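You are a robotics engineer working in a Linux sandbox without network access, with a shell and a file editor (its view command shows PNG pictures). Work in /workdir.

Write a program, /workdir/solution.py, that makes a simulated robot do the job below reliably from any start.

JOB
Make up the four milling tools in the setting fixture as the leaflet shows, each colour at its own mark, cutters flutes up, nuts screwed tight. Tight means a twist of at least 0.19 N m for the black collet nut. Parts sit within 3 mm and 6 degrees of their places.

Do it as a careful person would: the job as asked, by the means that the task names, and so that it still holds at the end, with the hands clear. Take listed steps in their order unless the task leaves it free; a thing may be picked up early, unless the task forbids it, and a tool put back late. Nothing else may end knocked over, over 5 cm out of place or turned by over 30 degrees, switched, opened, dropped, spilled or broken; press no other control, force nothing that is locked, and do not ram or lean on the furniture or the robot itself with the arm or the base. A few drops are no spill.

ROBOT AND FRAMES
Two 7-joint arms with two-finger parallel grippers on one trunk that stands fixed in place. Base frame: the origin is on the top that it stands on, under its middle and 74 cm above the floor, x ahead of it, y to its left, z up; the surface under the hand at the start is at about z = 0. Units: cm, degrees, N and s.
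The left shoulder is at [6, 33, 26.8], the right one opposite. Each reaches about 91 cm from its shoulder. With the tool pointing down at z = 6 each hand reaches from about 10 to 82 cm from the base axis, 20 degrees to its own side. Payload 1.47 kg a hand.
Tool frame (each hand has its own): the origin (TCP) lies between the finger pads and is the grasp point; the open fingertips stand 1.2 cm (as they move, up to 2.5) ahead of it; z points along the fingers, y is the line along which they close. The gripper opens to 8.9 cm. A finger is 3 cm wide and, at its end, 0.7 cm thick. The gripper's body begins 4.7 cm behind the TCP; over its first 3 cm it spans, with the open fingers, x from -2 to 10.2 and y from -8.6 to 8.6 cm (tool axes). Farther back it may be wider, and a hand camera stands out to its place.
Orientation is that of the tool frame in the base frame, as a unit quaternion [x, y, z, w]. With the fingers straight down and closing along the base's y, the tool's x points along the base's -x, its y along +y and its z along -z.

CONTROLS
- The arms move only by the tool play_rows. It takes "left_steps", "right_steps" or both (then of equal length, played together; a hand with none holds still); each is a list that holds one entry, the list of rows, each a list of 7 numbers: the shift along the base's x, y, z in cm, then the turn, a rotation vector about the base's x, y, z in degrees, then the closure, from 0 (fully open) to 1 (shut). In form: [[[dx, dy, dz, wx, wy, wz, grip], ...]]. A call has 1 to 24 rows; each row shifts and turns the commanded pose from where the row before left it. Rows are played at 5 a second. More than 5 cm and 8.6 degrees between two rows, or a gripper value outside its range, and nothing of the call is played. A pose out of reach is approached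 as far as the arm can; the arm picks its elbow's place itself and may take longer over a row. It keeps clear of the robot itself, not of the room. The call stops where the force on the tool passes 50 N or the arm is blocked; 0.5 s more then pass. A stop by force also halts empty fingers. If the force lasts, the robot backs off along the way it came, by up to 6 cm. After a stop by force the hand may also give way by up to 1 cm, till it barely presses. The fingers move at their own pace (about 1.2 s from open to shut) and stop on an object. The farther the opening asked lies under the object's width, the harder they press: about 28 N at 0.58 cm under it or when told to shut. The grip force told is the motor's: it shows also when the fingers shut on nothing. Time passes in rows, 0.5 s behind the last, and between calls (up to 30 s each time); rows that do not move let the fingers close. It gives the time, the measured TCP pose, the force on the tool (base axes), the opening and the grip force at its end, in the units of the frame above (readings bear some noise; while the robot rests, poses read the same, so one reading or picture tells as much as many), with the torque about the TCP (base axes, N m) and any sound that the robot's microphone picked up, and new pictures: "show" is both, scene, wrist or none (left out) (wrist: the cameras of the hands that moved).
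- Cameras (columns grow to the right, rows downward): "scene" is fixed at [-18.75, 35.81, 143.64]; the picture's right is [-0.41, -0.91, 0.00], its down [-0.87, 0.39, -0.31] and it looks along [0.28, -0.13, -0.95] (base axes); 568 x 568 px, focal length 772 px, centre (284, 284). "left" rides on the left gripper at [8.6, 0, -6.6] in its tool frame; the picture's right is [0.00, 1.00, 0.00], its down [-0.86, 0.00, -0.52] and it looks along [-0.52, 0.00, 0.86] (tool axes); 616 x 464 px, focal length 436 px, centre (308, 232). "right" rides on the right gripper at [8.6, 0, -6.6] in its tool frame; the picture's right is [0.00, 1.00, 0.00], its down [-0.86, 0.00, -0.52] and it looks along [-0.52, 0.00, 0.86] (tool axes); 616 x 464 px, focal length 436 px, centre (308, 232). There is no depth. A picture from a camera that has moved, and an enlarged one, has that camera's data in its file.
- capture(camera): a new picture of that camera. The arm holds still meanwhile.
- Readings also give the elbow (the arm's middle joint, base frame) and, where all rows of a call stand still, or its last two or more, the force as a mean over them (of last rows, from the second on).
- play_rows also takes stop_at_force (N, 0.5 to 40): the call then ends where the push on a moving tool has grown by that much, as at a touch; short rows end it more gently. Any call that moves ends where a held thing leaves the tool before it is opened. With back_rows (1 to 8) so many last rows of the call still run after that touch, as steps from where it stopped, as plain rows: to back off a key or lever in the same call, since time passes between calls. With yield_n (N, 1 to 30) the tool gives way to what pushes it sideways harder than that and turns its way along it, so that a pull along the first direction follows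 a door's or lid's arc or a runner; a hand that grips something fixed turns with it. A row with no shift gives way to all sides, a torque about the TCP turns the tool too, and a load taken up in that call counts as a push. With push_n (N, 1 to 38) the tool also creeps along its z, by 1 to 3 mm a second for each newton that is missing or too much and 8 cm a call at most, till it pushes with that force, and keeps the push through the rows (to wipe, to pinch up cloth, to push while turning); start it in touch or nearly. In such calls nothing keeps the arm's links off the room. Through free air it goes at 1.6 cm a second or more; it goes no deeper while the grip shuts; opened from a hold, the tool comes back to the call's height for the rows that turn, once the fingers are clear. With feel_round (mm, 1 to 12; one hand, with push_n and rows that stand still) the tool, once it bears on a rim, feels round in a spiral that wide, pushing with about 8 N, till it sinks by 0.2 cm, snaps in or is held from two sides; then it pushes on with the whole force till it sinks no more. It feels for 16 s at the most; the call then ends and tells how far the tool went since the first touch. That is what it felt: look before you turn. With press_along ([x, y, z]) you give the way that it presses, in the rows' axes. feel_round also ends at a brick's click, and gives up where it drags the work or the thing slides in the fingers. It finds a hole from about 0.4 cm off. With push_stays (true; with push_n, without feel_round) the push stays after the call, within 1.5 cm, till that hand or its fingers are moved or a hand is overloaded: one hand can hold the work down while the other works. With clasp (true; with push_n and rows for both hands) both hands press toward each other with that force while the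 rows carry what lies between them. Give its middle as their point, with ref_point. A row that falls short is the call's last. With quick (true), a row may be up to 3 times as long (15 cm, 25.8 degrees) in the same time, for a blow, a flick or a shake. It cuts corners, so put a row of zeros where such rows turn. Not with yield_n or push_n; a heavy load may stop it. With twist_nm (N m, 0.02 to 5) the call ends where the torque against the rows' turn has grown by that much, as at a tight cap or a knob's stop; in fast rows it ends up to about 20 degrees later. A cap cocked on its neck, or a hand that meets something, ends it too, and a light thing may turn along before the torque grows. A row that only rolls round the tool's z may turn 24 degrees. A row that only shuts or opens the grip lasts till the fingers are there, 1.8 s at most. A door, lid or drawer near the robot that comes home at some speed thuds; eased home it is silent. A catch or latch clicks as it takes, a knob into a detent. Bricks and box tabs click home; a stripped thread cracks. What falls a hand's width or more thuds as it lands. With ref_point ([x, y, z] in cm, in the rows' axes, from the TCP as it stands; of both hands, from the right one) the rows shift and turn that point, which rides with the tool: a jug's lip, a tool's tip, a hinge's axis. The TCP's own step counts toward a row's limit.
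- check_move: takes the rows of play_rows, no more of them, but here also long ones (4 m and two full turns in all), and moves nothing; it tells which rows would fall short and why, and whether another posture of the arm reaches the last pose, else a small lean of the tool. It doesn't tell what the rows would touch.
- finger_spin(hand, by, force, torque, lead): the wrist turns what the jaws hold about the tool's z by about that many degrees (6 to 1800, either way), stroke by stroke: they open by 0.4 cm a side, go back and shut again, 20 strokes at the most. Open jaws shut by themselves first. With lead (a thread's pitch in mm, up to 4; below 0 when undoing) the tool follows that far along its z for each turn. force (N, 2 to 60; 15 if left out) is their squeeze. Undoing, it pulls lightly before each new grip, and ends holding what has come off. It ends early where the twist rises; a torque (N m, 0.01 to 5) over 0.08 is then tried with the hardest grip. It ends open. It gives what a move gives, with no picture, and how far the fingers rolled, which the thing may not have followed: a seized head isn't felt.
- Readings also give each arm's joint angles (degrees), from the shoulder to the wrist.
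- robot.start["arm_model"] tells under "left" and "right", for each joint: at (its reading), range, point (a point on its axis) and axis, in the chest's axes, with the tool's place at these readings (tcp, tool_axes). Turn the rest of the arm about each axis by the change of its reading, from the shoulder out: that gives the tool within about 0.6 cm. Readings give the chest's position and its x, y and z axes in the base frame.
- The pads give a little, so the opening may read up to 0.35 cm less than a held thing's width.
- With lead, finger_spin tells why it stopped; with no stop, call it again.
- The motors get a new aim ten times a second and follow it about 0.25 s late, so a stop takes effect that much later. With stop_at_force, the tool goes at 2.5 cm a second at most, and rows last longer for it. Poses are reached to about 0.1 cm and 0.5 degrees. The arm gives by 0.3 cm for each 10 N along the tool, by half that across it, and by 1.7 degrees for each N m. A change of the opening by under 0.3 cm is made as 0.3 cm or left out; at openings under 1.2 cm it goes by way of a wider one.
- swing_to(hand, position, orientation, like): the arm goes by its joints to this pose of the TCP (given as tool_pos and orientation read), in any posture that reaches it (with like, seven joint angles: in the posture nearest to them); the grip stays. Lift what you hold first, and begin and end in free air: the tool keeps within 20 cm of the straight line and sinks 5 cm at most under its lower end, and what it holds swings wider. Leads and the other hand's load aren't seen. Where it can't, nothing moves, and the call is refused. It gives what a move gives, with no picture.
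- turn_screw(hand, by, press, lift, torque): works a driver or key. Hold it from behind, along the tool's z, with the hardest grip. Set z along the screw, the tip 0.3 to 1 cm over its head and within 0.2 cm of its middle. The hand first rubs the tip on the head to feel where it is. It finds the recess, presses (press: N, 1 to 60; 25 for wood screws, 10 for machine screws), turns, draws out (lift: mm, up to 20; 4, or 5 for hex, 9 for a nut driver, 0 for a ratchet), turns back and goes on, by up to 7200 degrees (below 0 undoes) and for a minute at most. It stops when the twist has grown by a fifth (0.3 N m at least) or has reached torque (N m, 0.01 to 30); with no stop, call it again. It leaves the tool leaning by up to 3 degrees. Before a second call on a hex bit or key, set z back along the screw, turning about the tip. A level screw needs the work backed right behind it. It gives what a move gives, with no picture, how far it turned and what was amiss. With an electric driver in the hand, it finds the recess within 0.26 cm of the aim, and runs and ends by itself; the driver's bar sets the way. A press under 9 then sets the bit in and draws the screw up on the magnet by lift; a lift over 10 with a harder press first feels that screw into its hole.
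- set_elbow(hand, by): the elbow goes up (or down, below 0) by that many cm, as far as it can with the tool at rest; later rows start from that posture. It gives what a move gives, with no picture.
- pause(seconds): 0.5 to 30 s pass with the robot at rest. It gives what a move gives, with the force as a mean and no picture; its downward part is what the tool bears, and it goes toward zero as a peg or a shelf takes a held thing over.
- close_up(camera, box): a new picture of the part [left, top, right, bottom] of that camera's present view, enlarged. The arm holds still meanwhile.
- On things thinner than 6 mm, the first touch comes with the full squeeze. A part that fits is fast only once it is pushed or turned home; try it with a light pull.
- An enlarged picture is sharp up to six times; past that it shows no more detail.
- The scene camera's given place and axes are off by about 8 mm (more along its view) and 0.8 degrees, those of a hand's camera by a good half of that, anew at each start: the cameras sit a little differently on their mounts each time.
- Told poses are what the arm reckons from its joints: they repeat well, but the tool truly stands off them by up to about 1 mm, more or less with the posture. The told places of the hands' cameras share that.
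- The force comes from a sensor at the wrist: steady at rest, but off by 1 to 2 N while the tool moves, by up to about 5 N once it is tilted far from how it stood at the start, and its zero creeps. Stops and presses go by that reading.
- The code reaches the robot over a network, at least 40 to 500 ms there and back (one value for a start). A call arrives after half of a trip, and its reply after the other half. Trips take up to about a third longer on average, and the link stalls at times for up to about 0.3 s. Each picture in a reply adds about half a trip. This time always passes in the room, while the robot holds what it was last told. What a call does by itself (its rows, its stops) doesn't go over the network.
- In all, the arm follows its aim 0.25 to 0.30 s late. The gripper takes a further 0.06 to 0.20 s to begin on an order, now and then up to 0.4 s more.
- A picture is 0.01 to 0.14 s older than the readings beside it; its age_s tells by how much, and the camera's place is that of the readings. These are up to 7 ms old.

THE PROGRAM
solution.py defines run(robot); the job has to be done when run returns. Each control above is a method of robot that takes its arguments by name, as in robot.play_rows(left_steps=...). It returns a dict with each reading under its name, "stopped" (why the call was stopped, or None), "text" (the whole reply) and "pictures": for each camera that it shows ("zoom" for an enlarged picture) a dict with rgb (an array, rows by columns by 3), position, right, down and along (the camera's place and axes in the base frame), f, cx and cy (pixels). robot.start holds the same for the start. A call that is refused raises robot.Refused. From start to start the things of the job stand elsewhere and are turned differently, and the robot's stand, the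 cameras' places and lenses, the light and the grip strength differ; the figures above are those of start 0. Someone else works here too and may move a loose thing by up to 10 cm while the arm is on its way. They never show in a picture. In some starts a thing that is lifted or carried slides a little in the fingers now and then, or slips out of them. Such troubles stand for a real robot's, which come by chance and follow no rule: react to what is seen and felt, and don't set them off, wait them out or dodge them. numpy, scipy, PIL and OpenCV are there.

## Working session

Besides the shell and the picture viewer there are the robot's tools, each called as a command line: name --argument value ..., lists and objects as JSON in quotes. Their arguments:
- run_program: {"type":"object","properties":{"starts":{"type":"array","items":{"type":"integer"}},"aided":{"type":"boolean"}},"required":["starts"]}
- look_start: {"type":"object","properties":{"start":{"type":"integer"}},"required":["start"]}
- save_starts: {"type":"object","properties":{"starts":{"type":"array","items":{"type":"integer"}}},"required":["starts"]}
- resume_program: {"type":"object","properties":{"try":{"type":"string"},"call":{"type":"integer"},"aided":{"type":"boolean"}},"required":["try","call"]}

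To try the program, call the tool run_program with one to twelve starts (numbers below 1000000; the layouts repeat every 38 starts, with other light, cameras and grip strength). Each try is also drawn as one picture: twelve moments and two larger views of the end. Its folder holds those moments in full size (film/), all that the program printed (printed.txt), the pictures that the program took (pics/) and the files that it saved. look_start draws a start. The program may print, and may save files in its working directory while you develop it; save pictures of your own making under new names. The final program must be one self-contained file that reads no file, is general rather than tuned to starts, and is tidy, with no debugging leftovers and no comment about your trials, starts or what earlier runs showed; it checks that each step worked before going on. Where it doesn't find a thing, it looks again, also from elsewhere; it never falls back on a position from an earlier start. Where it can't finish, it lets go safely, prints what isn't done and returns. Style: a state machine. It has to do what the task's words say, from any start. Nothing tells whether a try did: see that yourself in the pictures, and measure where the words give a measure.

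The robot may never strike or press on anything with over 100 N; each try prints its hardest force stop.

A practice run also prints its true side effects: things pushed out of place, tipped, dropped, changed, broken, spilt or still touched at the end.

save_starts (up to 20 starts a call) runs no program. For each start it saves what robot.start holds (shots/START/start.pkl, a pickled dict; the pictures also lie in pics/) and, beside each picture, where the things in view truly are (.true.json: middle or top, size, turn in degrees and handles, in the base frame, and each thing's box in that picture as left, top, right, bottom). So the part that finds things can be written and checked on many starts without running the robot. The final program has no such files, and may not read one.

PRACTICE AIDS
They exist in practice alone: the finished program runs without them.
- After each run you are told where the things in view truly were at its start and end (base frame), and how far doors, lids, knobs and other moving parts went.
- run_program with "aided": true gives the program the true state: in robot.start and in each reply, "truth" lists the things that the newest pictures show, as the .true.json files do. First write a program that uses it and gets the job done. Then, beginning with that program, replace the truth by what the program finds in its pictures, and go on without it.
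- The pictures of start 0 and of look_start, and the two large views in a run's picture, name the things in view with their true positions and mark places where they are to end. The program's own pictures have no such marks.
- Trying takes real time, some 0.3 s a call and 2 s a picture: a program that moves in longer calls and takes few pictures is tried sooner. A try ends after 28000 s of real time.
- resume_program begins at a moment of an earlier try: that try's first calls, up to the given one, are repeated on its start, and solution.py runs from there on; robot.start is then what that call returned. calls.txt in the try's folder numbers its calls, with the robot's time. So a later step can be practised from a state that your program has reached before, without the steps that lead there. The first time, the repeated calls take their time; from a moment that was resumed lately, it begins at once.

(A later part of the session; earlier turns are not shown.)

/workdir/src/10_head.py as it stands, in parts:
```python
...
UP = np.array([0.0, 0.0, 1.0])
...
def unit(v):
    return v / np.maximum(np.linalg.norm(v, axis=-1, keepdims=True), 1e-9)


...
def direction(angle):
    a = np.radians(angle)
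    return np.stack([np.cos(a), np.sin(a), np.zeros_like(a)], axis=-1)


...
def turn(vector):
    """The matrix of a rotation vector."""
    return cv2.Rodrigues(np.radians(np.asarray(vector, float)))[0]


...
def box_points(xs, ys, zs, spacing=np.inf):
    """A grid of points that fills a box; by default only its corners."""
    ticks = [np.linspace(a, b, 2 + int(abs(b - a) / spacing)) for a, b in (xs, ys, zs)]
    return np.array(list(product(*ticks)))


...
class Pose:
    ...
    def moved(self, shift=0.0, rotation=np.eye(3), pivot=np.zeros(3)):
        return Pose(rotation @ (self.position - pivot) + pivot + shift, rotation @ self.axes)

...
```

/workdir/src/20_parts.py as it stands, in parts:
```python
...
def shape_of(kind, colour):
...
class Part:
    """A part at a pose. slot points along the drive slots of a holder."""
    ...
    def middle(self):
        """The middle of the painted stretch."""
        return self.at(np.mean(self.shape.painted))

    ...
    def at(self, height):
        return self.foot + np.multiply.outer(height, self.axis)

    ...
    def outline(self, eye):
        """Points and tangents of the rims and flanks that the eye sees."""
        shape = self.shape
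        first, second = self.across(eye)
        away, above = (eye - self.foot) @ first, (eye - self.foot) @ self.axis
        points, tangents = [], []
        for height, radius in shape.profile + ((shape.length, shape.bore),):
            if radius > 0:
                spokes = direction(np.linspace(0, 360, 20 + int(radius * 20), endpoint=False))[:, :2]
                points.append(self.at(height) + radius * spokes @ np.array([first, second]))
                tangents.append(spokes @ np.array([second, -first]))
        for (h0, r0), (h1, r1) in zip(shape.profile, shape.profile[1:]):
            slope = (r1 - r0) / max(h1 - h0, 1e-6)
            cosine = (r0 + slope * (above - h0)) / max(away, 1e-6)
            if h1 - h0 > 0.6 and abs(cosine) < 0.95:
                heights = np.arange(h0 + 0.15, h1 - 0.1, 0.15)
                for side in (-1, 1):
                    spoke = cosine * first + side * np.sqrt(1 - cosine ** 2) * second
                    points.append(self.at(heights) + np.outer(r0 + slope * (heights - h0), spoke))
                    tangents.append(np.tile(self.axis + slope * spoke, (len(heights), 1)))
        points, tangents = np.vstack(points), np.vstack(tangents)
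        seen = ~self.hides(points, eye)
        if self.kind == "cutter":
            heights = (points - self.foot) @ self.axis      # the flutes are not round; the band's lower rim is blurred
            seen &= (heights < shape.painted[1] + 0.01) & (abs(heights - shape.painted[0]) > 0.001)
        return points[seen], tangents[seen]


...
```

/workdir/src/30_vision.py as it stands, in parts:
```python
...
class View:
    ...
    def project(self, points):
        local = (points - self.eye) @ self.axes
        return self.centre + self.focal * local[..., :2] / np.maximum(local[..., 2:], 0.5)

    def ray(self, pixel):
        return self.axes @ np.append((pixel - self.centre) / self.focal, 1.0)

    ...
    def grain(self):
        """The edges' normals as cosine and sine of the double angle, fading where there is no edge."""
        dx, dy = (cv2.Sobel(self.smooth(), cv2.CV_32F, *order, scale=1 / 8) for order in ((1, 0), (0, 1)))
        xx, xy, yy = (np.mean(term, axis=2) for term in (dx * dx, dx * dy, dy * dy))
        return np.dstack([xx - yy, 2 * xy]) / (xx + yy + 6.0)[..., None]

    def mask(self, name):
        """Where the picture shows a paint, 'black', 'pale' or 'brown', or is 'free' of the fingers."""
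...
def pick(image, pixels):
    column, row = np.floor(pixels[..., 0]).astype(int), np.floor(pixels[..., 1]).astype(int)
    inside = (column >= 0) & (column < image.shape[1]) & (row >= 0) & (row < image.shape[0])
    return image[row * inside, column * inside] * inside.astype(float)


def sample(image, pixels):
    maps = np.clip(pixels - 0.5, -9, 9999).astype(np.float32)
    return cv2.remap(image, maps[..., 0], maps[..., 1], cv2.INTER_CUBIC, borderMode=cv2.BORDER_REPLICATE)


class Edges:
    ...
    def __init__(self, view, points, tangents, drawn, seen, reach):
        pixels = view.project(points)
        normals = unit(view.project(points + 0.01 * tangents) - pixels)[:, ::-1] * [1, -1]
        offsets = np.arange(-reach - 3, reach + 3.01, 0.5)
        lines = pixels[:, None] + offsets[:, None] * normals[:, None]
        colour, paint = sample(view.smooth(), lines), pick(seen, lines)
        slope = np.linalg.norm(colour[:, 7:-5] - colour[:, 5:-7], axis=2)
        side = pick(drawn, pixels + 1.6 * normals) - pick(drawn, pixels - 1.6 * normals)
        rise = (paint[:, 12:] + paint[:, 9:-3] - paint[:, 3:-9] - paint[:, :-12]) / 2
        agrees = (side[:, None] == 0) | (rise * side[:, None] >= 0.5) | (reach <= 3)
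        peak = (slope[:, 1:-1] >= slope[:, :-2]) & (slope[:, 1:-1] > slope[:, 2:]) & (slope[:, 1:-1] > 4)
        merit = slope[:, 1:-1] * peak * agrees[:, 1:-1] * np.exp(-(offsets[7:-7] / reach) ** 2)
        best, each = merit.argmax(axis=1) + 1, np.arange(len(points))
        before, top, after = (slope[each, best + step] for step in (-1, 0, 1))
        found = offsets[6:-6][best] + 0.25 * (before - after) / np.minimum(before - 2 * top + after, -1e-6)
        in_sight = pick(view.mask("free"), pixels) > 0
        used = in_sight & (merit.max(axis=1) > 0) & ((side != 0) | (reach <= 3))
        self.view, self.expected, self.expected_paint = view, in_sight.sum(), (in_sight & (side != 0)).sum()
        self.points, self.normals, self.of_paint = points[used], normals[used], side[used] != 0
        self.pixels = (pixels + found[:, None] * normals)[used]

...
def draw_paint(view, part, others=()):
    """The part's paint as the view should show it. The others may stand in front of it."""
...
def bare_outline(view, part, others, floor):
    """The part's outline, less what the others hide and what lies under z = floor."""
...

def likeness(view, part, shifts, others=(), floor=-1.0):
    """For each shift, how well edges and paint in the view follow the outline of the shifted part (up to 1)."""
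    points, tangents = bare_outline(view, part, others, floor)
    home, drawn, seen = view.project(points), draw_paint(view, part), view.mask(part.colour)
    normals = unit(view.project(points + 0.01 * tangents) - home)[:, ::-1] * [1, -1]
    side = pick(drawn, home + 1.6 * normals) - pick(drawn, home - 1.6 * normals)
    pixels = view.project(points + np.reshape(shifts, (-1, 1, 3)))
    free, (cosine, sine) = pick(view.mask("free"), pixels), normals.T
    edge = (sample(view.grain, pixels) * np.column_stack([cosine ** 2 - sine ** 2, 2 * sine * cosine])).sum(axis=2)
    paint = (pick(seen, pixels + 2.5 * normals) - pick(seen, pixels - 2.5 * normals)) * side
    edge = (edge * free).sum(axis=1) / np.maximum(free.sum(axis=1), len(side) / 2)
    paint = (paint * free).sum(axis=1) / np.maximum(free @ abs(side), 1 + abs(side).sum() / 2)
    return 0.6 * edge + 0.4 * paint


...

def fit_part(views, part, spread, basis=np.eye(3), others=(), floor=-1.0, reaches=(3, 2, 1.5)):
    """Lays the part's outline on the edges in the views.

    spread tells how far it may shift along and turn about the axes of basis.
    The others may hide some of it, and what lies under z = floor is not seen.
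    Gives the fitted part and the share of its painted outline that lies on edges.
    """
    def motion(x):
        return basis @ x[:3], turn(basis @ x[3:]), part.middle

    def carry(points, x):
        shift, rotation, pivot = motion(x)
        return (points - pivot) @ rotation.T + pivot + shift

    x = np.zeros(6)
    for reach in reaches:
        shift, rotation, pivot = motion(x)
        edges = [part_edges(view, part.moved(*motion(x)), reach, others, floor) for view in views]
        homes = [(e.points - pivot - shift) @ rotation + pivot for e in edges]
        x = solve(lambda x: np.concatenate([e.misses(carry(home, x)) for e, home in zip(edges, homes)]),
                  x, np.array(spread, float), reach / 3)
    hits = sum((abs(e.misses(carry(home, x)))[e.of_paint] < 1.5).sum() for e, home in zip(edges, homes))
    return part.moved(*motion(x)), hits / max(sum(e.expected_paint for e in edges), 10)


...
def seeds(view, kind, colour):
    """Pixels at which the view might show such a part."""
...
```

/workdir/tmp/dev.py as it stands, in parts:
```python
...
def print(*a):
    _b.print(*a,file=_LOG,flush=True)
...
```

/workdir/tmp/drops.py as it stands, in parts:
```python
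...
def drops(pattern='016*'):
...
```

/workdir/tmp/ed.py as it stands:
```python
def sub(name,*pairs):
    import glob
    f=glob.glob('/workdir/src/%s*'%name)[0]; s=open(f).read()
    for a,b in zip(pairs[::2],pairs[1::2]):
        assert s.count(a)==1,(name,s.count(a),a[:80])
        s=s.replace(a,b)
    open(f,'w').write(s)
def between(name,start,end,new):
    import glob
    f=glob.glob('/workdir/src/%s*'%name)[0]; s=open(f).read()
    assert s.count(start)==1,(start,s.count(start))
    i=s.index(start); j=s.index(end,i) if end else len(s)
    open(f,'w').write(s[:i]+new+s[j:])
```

View /workdir/tmp/m.jpg

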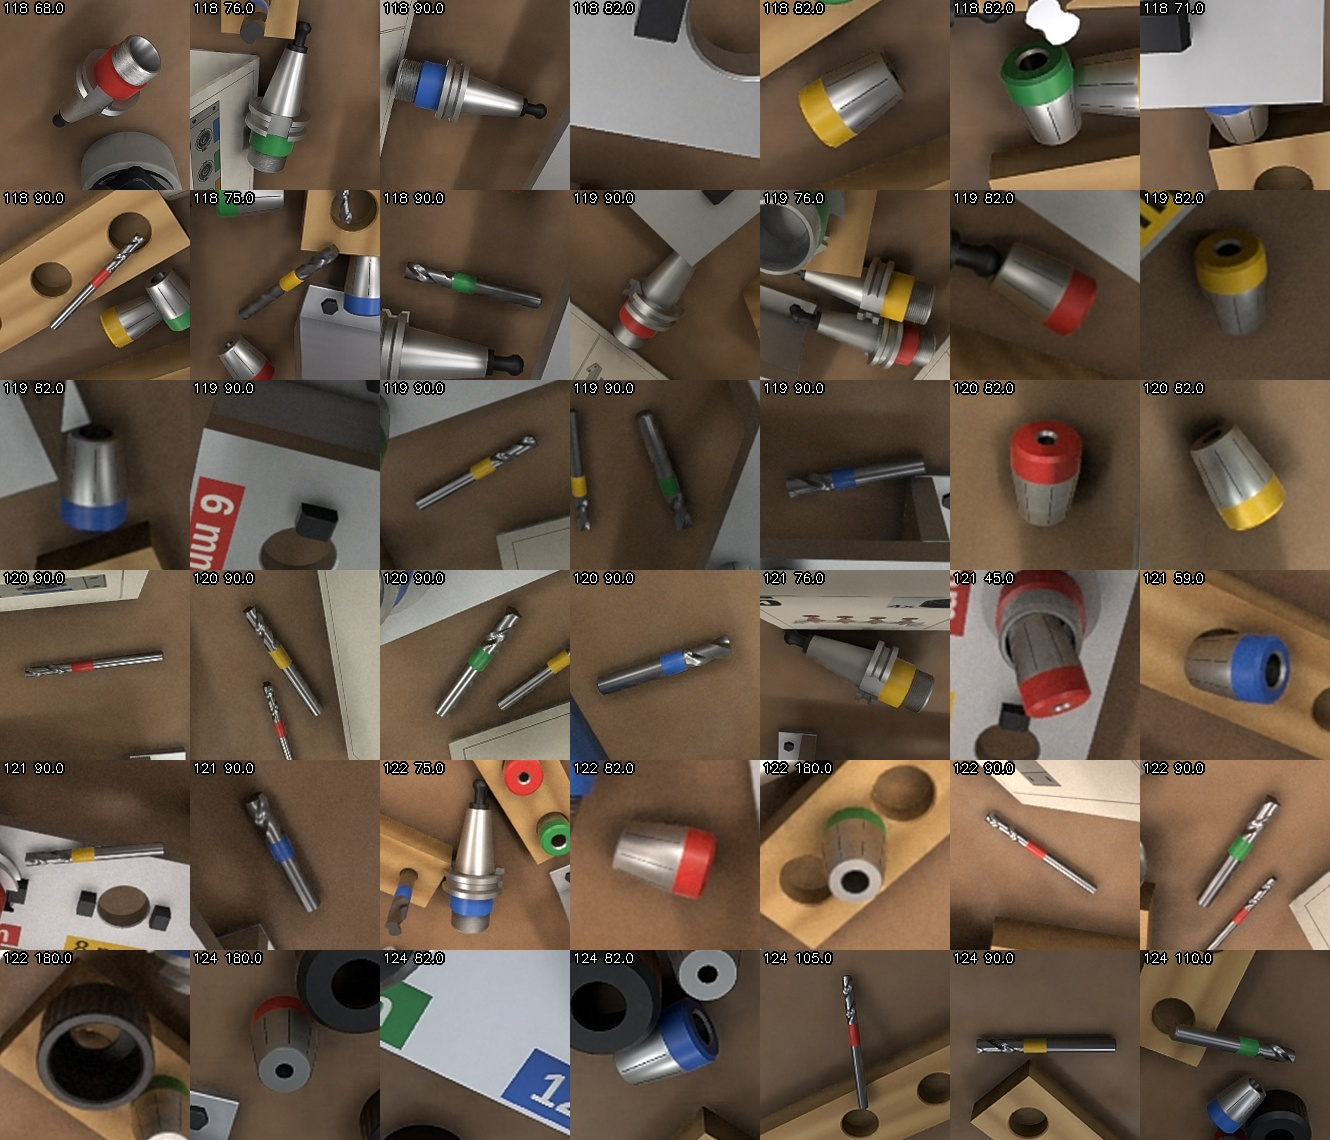

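```bash
cd /workdir/tmp; python3 - <<'E'
from ed import *
between('30','def likeness(','def fit_part(','''def likeness(view, part, motions, others=(), floor=-1.0):
    """For each motion of the part, how well edges and paint in the view follow its outline (up to 1)."""
    points, tangents = bare_outline(view, part, others, floor)
    pixels, normals = view.project_edge(points, tangents)
    drawn, seen = draw_paint(view, part), view.mask(part.colour)
    side = pick(drawn, pixels + 1.6 * normals) - pick(drawn, pixels - 1.6 * normals)
    turns = Rotation.from_rotvec(-motions[:, 3:], degrees=True).as_matrix()
    pixels, normals = view.project_edge((points - part.middle) @ turns + part.middle + motions[:, None, :3], tangents @ turns)
    free, grain, (cosine, sine) = pick(view.mask("free"), pixels), sample(view.grain, pixels), normals.transpose(2, 0, 1)
    edge = grain[..., 0] * (cosine ** 2 - sine ** 2) + grain[..., 1] * 2 * sine * cosine
    paint = (pick(seen, pixels + 2.5 * normals) - pick(seen, pixels - 2.5 * normals)) * side
    edge = (edge * free).sum(axis=1) / np.maximum(free.sum(axis=1), len(side) / 2)
    paint = (paint * free).sum(axis=1) / np.maximum(free @ abs(side), 1 + abs(side).sum() / 2)
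    return 0.6 * edge + 0.4 * paint


def best_motion(views, part, motions, **hidden):
    """The likeness and the part after that one of the motions which suits the views best.

    A motion is a shift and a rotation vector about the part's middle.
    """
    scores = np.sqrt(np.mean([np.maximum(likeness(view, part, motions, **hidden), 0) ** 2 for view in views], axis=0))
    best = motions[scores.argmax()]
    return scores.max(), part.moved(best[:3], turn(best[3:]), part.middle)


def level_shifts(reach, spacing=0.1):
    return np.pad(box_points((-reach, reach), (-reach, reach), (0, 0), spacing)[::2], ((0, 0), (0, 3)))


def sightings(views, kind, colour):
    """Points where lines of sight to that paint meet, as (number of views, point), the surest first."""
    rays = [unit(np.reshape([view.ray(pixel) for pixel in seeds(view, kind, colour)], (-1, 3))) for view in views]
    heights, slack, found = np.arange(0.4, 17, 0.15), 0.3 + 0.4 * shape_of(kind, colour).radius, []
    for view, own in zip(views, rays):
        for ray in own:
            points = view.eye + np.outer((heights - view.eye[2]) / min(ray[2], -0.05), ray)
            support = -abs(heights - 1.2) / 80
            for other, its in zip(views, rays):
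                gaps = np.linalg.norm(np.cross((points - other.eye)[:, None], its), axis=2)
                support += np.exp(-(gaps.min(axis=1, initial=99) / slack) ** 2)
            found.append((support.max(), points[support.argmax()]))
    return sorted(found, key=lambda pair: -pair[0])


def find_pose(views, kind, colour, point):
    """The likeness and the pose of a part that lies anyhow, with its paint near the point."""
    shape, scatter = shape_of(kind, colour), np.random.default_rng(0).normal(size=(120, 6))
    scatter[0] = 0
    axes = [turn(tilt * direction(yaw)) @ UP for tilt, count in ((0, 1), (28, 6), (56, 12), (85, 20), (115, 12), (180, 1))
            for yaw in np.arange(count) * 360 / count]
    rivals = [(0.0, Part(kind, colour, point - np.mean(shape.painted) * axis, axis)) for axis in axes]
    shift = 0.1 + 0.15 * shape.width / 2
    for keep, spreads in ((99, [(shift, 0), (0, 8)]), (12, [(shift, 0), (0, 6), (shift / 2, 2)]), (4, [(shift / 2, 4), (0.05, 2)])):
        rivals = rivals[:keep]
        for spread in spreads:
            rivals = [best_motion(views, part, scatter * np.repeat(spread, 3)) for _, part in rivals]
        rivals.sort(key=lambda pair: -pair[0])
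    fitted = [fit_part(views, part, (0.3, 0.3, 0.3, 5, 5, 5))[0] for _, part in rivals]
    return max((best_motion(views, part, scatter[:1]) for part in fitted), key=lambda pair: pair[0])


''')
sub('30','''    def ray(self''','''    def project_edge(self, points, tangents):
        """Pixels and normals in the picture."""
        pixels = self.project(points)
        return pixels, unit(self.project(points + 0.01 * tangents) - pixels)[..., ::-1] * [1, -1]

    def ray(self''','''        pixels = view.project(points)
        normals = unit(view.project(points + 0.01 * tangents) - pixels)[:, ::-1] * [1, -1]
''','''        pixels, normals = view.project_edge(points, tangents)
''')
sub('20','''            heights = (points - self.foot) @ self.axis      # the flutes are not round; the band's lower rim is blurred
            seen &= (heights < shape.painted[1] + 0.01) & (abs(heights - shape.painted[0]) > 0.001)
''','''            seen &= abs((points - self.foot) @ self.axis - shape.painted[0]) > 0.001    # that rim of the band is blurred
''')
E
cat > f1.py <<'E'
from drops import *
import sys,pickle
out=[];ims=[]
for i,d in enumerate(drops()):
    if i%2!=int(sys.argv[1]): continue
    t0=time.time(); vs=d['close']
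    S=[(s,p) for s,p in sightings(vs,d['kind'],d['colour']) if np.linalg.norm(p-d['centre'])<5]
    if not S: print(i,d['run'],d['kind'],'none'); continue
    s,p=find_pose(vs,d['kind'],d['colour'],S[0][1])
    L=sorted(likeness(v,p,np.zeros((1,6)))[0] for v in vs)[::-1]
    e=p.at(p.shape.length/2)-d['centre']
    print(i,d['run'],d['colour'][:3],d['kind'][:3],'sup %.1f off %.1f'%(S[0][0],np.linalg.norm(S[0][1]-p.middle)),'s %.2f'%s,np.array(L),'err %.2f dz %.2f'%(np.linalg.norm(e),e[2]),'tilt %.0f/%.0f'%(p.tilt,d['tilt']),'%.0fs'%(time.time()-t0),'BAD'*int(np.linalg.norm(e)>.3 or abs(p.tilt-d['tilt'])>5),flush=True)
    out.append((i,(p.kind,p.colour,p.foot,p.axis,None)))
pickle.dump(out,open('poses%s.pkl'%sys.argv[1],'wb'))
E
export OMP_NUM_THREADS=1 OPENBLAS_NUM_THREADS=1; python3 f1.py 0 > f0.txt & python3 f1.py 1 > f1.txt; wait; sort -k4,4 -s f0.txt f1.txt
```

```text
4 118 yel col sup 3.9 off 0.4 s 0.73 [0.88 0.73 0.69 0.6 ] err 0.06 dz 0.04 tilt 83/82 7s 
6 118 blu col sup 3.1 off 0.6 s 0.64 [0.82 0.71 0.65 0.15] err 0.13 dz 0.10 tilt 71/71 6s 
14 119 red col sup 3.6 off 0.6 s 0.60 [0.73 0.69 0.64 0.19] err 0.18 dz 0.12 tilt 82/82 5s 
16 119 gre col sup 3.9 off 0.2 s 0.87 [0.88 0.87 0.87 0.85] err 0.09 dz 0.01 tilt 0/0 5s 
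22 120 red col sup 2.9 off 0.6 s 0.64 [0.86 0.75 0.6  0.  ] err 0.04 dz -0.01 tilt 83/82 6s 
24 120 gre col sup 3.9 off 0.2 s 0.89 [0.93 0.91 0.87 0.84] err 0.06 dz 0.03 tilt 1/0 6s 
30 121 red col sup 2.6 off 0.8 s 0.78 [0.88 0.86 0.73 0.62] err 0.07 dz 0.01 tilt 44/45 5s 
32 121 blu col sup 3.9 off 0.1 s 0.78 [0.88 0.85 0.68 0.68] err 0.06 dz 0.00 tilt 60/59 6s 
36 122 red col sup 3.5 off 0.5 s 0.66 [0.76 0.74 0.71 0.31] err 0.06 dz 0.02 tilt 84/82 6s 
44 124 yel col sup 2.9 off 0.4 s 0.66 [0.86 0.76 0.65 0.08] err 0.06 dz 0.03 tilt 82/82 7s 
3 118 red col sup 2.9 off 0.3 s 0.62 [0.77 0.75 0.63 0.05] err 0.12 dz 0.06 tilt 83/82 6s 
5 118 gre col sup 3.8 off 0.3 s 0.70 [0.79 0.73 0.68 0.57] err 0.04 dz 0.01 tilt 83/82 7s 
15 119 yel col sup 2.9 off 0.3 s 0.70 [0.8  0.68 0.62] err 0.03 dz -0.03 tilt 82/82 4s 
17 119 blu col sup 3.8 off 0.4 s 0.71 [0.84 0.7  0.66 0.63] err 0.08 dz 0.06 tilt 82/82 6s 
23 120 yel col sup 3.4 off 0.7 s 0.66 [0.87 0.72 0.69 0.06] err 0.01 dz 0.00 tilt 83/82 6s 
31 121 yel col sup 3.0 off 0.1 s 0.73 [0.88 0.85 0.8  0.04] err 0.08 dz 0.03 tilt 0/0 6s 
37 122 gre col sup 3.9 off 0.8 s 0.35 [0.7  0.11 0.05 0.04] err 1.61 dz -1.33 tilt 171/180 7s BAD
43 124 red col sup 1.6 off 1.5 s 0.28 [ 0.56  0.02 -0.02 -0.04] err 1.36 dz 1.17 tilt 175/180 5s BAD
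45 124 blu col sup 3.7 off 0.5 s 0.69 [0.8  0.73 0.63 0.57] err 0.06 dz 0.03 tilt 82/82 5s 
8 118 yel cut sup 3.8 off 0.1 s 0.69 [0.72 0.72 0.71 0.58] err 0.04 dz -0.00 tilt 76/75 5s 
10 118 blu cut sup 3.9 off 0.7 s 0.61 [0.64 0.62 0.59 0.59] err 0.03 dz 0.03 tilt 0/0 6s 
20 119 gre cut sup 2.9 off 0.4 s 0.59 [0.73 0.66 0.64 0.04] err 0.08 dz -0.06 tilt 89/90 6s 
26 120 yel cut sup 3.8 off 0.3 s 0.72 [0.78 0.72 0.72 0.64] err 0.09 dz 0.01 tilt 90/90 5s 
28 120 blu cut sup 2.0 off 0.4 s 0.71 [0.74 0.69] err 0.12 dz 0.05 tilt 90/90 4s 
34 121 blu cut sup 3.9 off 0.5 s 0.61 [0.75 0.66 0.62 0.31] err 0.05 dz 0.04 tilt 90/90 5s 
38 122 red cut sup 3.8 off 0.1 s 0.73 [0.75 0.72 0.72 0.72] err 0.03 dz 0.00 tilt 90/90 5s 
46 124 red cut sup 3.9 off 0.1 s 0.71 [0.76 0.73 0.69 0.68] err 0.03 dz -0.02 tilt 105/105 4s 
48 124 gre cut sup 3.7 off 0.1 s 0.70 [0.76 0.72 0.67 0.66] err 0.07 dz 0.04 tilt 110/110 6s 
7 118 red cut sup 3.9 off 0.1 s 0.74 [0.76 0.74 0.73 0.72] err 0.03 dz 0.01 tilt 90/90 5s 
9 118 gre cut sup 2.9 off 0.1 s 0.58 [0.7  0.68 0.61 0.06] err 0.07 dz 0.05 tilt 90/90 6s 
19 119 yel cut sup 3.8 off 0.2 s 0.69 [0.74 0.67 0.67 0.66] err 0.09 dz -0.01 tilt 90/90 5s 
21 119 blu cut sup 3.7 off 0.4 s 0.57 [0.72 0.61 0.55 0.35] err 0.10 dz 0.03 tilt 90/90 5s 
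25 120 red cut sup 3.9 off 0.1 s 0.72 [0.74 0.74 0.72 0.68] err 0.08 dz -0.02 tilt 90/90 6s 
27 120 gre cut sup 3.8 off 0.2 s 0.67 [0.74 0.69 0.65 0.57] err 0.04 dz -0.00 tilt 91/90 7s 
33 121 yel cut sup 3.7 off 0.3 s 0.73 [0.79 0.76 0.69 0.68] err 0.08 dz 0.04 tilt 90/90 5s 
39 122 gre cut sup 3.7 off 0.2 s 0.72 [0.79 0.71 0.71 0.68] err 0.05 dz -0.01 tilt 91/90 6s 
47 124 yel cut sup 3.9 off 0.1 s 0.70 [0.73 0.72 0.67 0.67] err 0.09 dz 0.05 tilt 90/90 6s 
49 124 blu cut sup 1.4 off 0.4 s 0.40 [ 0.7  -0.01 -0.04] err 0.77 dz -0.67 tilt 108/90 3s BAD
0 118 red hol sup 1.9 off 1.4 s 0.70 [0.72 0.68] err 0.14 dz -0.01 tilt 68/68 7s 
2 118 blu hol sup 3.4 off 0.5 s 0.68 [0.73 0.71 0.67 0.63] err 0.11 dz 0.01 tilt 90/90 16s 
12 119 yel hol sup 3.5 off 1.0 s 0.56 [0.61 0.58 0.57 0.5 ] err 0.07 dz 0.07 tilt 76/76 14s 
42 124 yel hol sup 3.9 off 2.0 s 0.71 [0.73 0.72 0.72 0.65] err 0.08 dz 0.04 tilt 0/0 16s 
1 118 gre hol sup 2.7 off 1.4 s 0.65 [0.66 0.65 0.64] err 0.18 dz 0.09 tilt 75/76 14s 
11 119 red hol sup 3.3 off 0.5 s 0.62 [0.66 0.63 0.61 0.59] err 0.08 dz -0.01 tilt 90/90 14s 
13 119 blu hol sup 1.9 off 1.2 s 0.47 [0.65 0.11] err 0.83 dz -0.80 tilt 6/0 9s BAD
29 121 yel hol sup 3.3 off 0.6 s 0.67 [0.7  0.69 0.68 0.59] err 0.15 dz 0.11 tilt 76/76 13s 
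35 122 blu hol sup 3.4 off 1.5 s 0.64 [0.67 0.67 0.62 0.6 ] err 0.12 dz 0.08 tilt 75/75 15s 
18 119 cutter none
40 122 bla nut sup 2.0 off 0.5 s 0.82 [0.83 0.81] err 0.05 dz 0.00 tilt 0/0 2s 
41 122 bla nut sup 3.9 off 1.9 s 0.63 [0.7  0.68 0.63 0.5 ] err 0.33 dz 0.33 tilt 1/180 6s BAD
```

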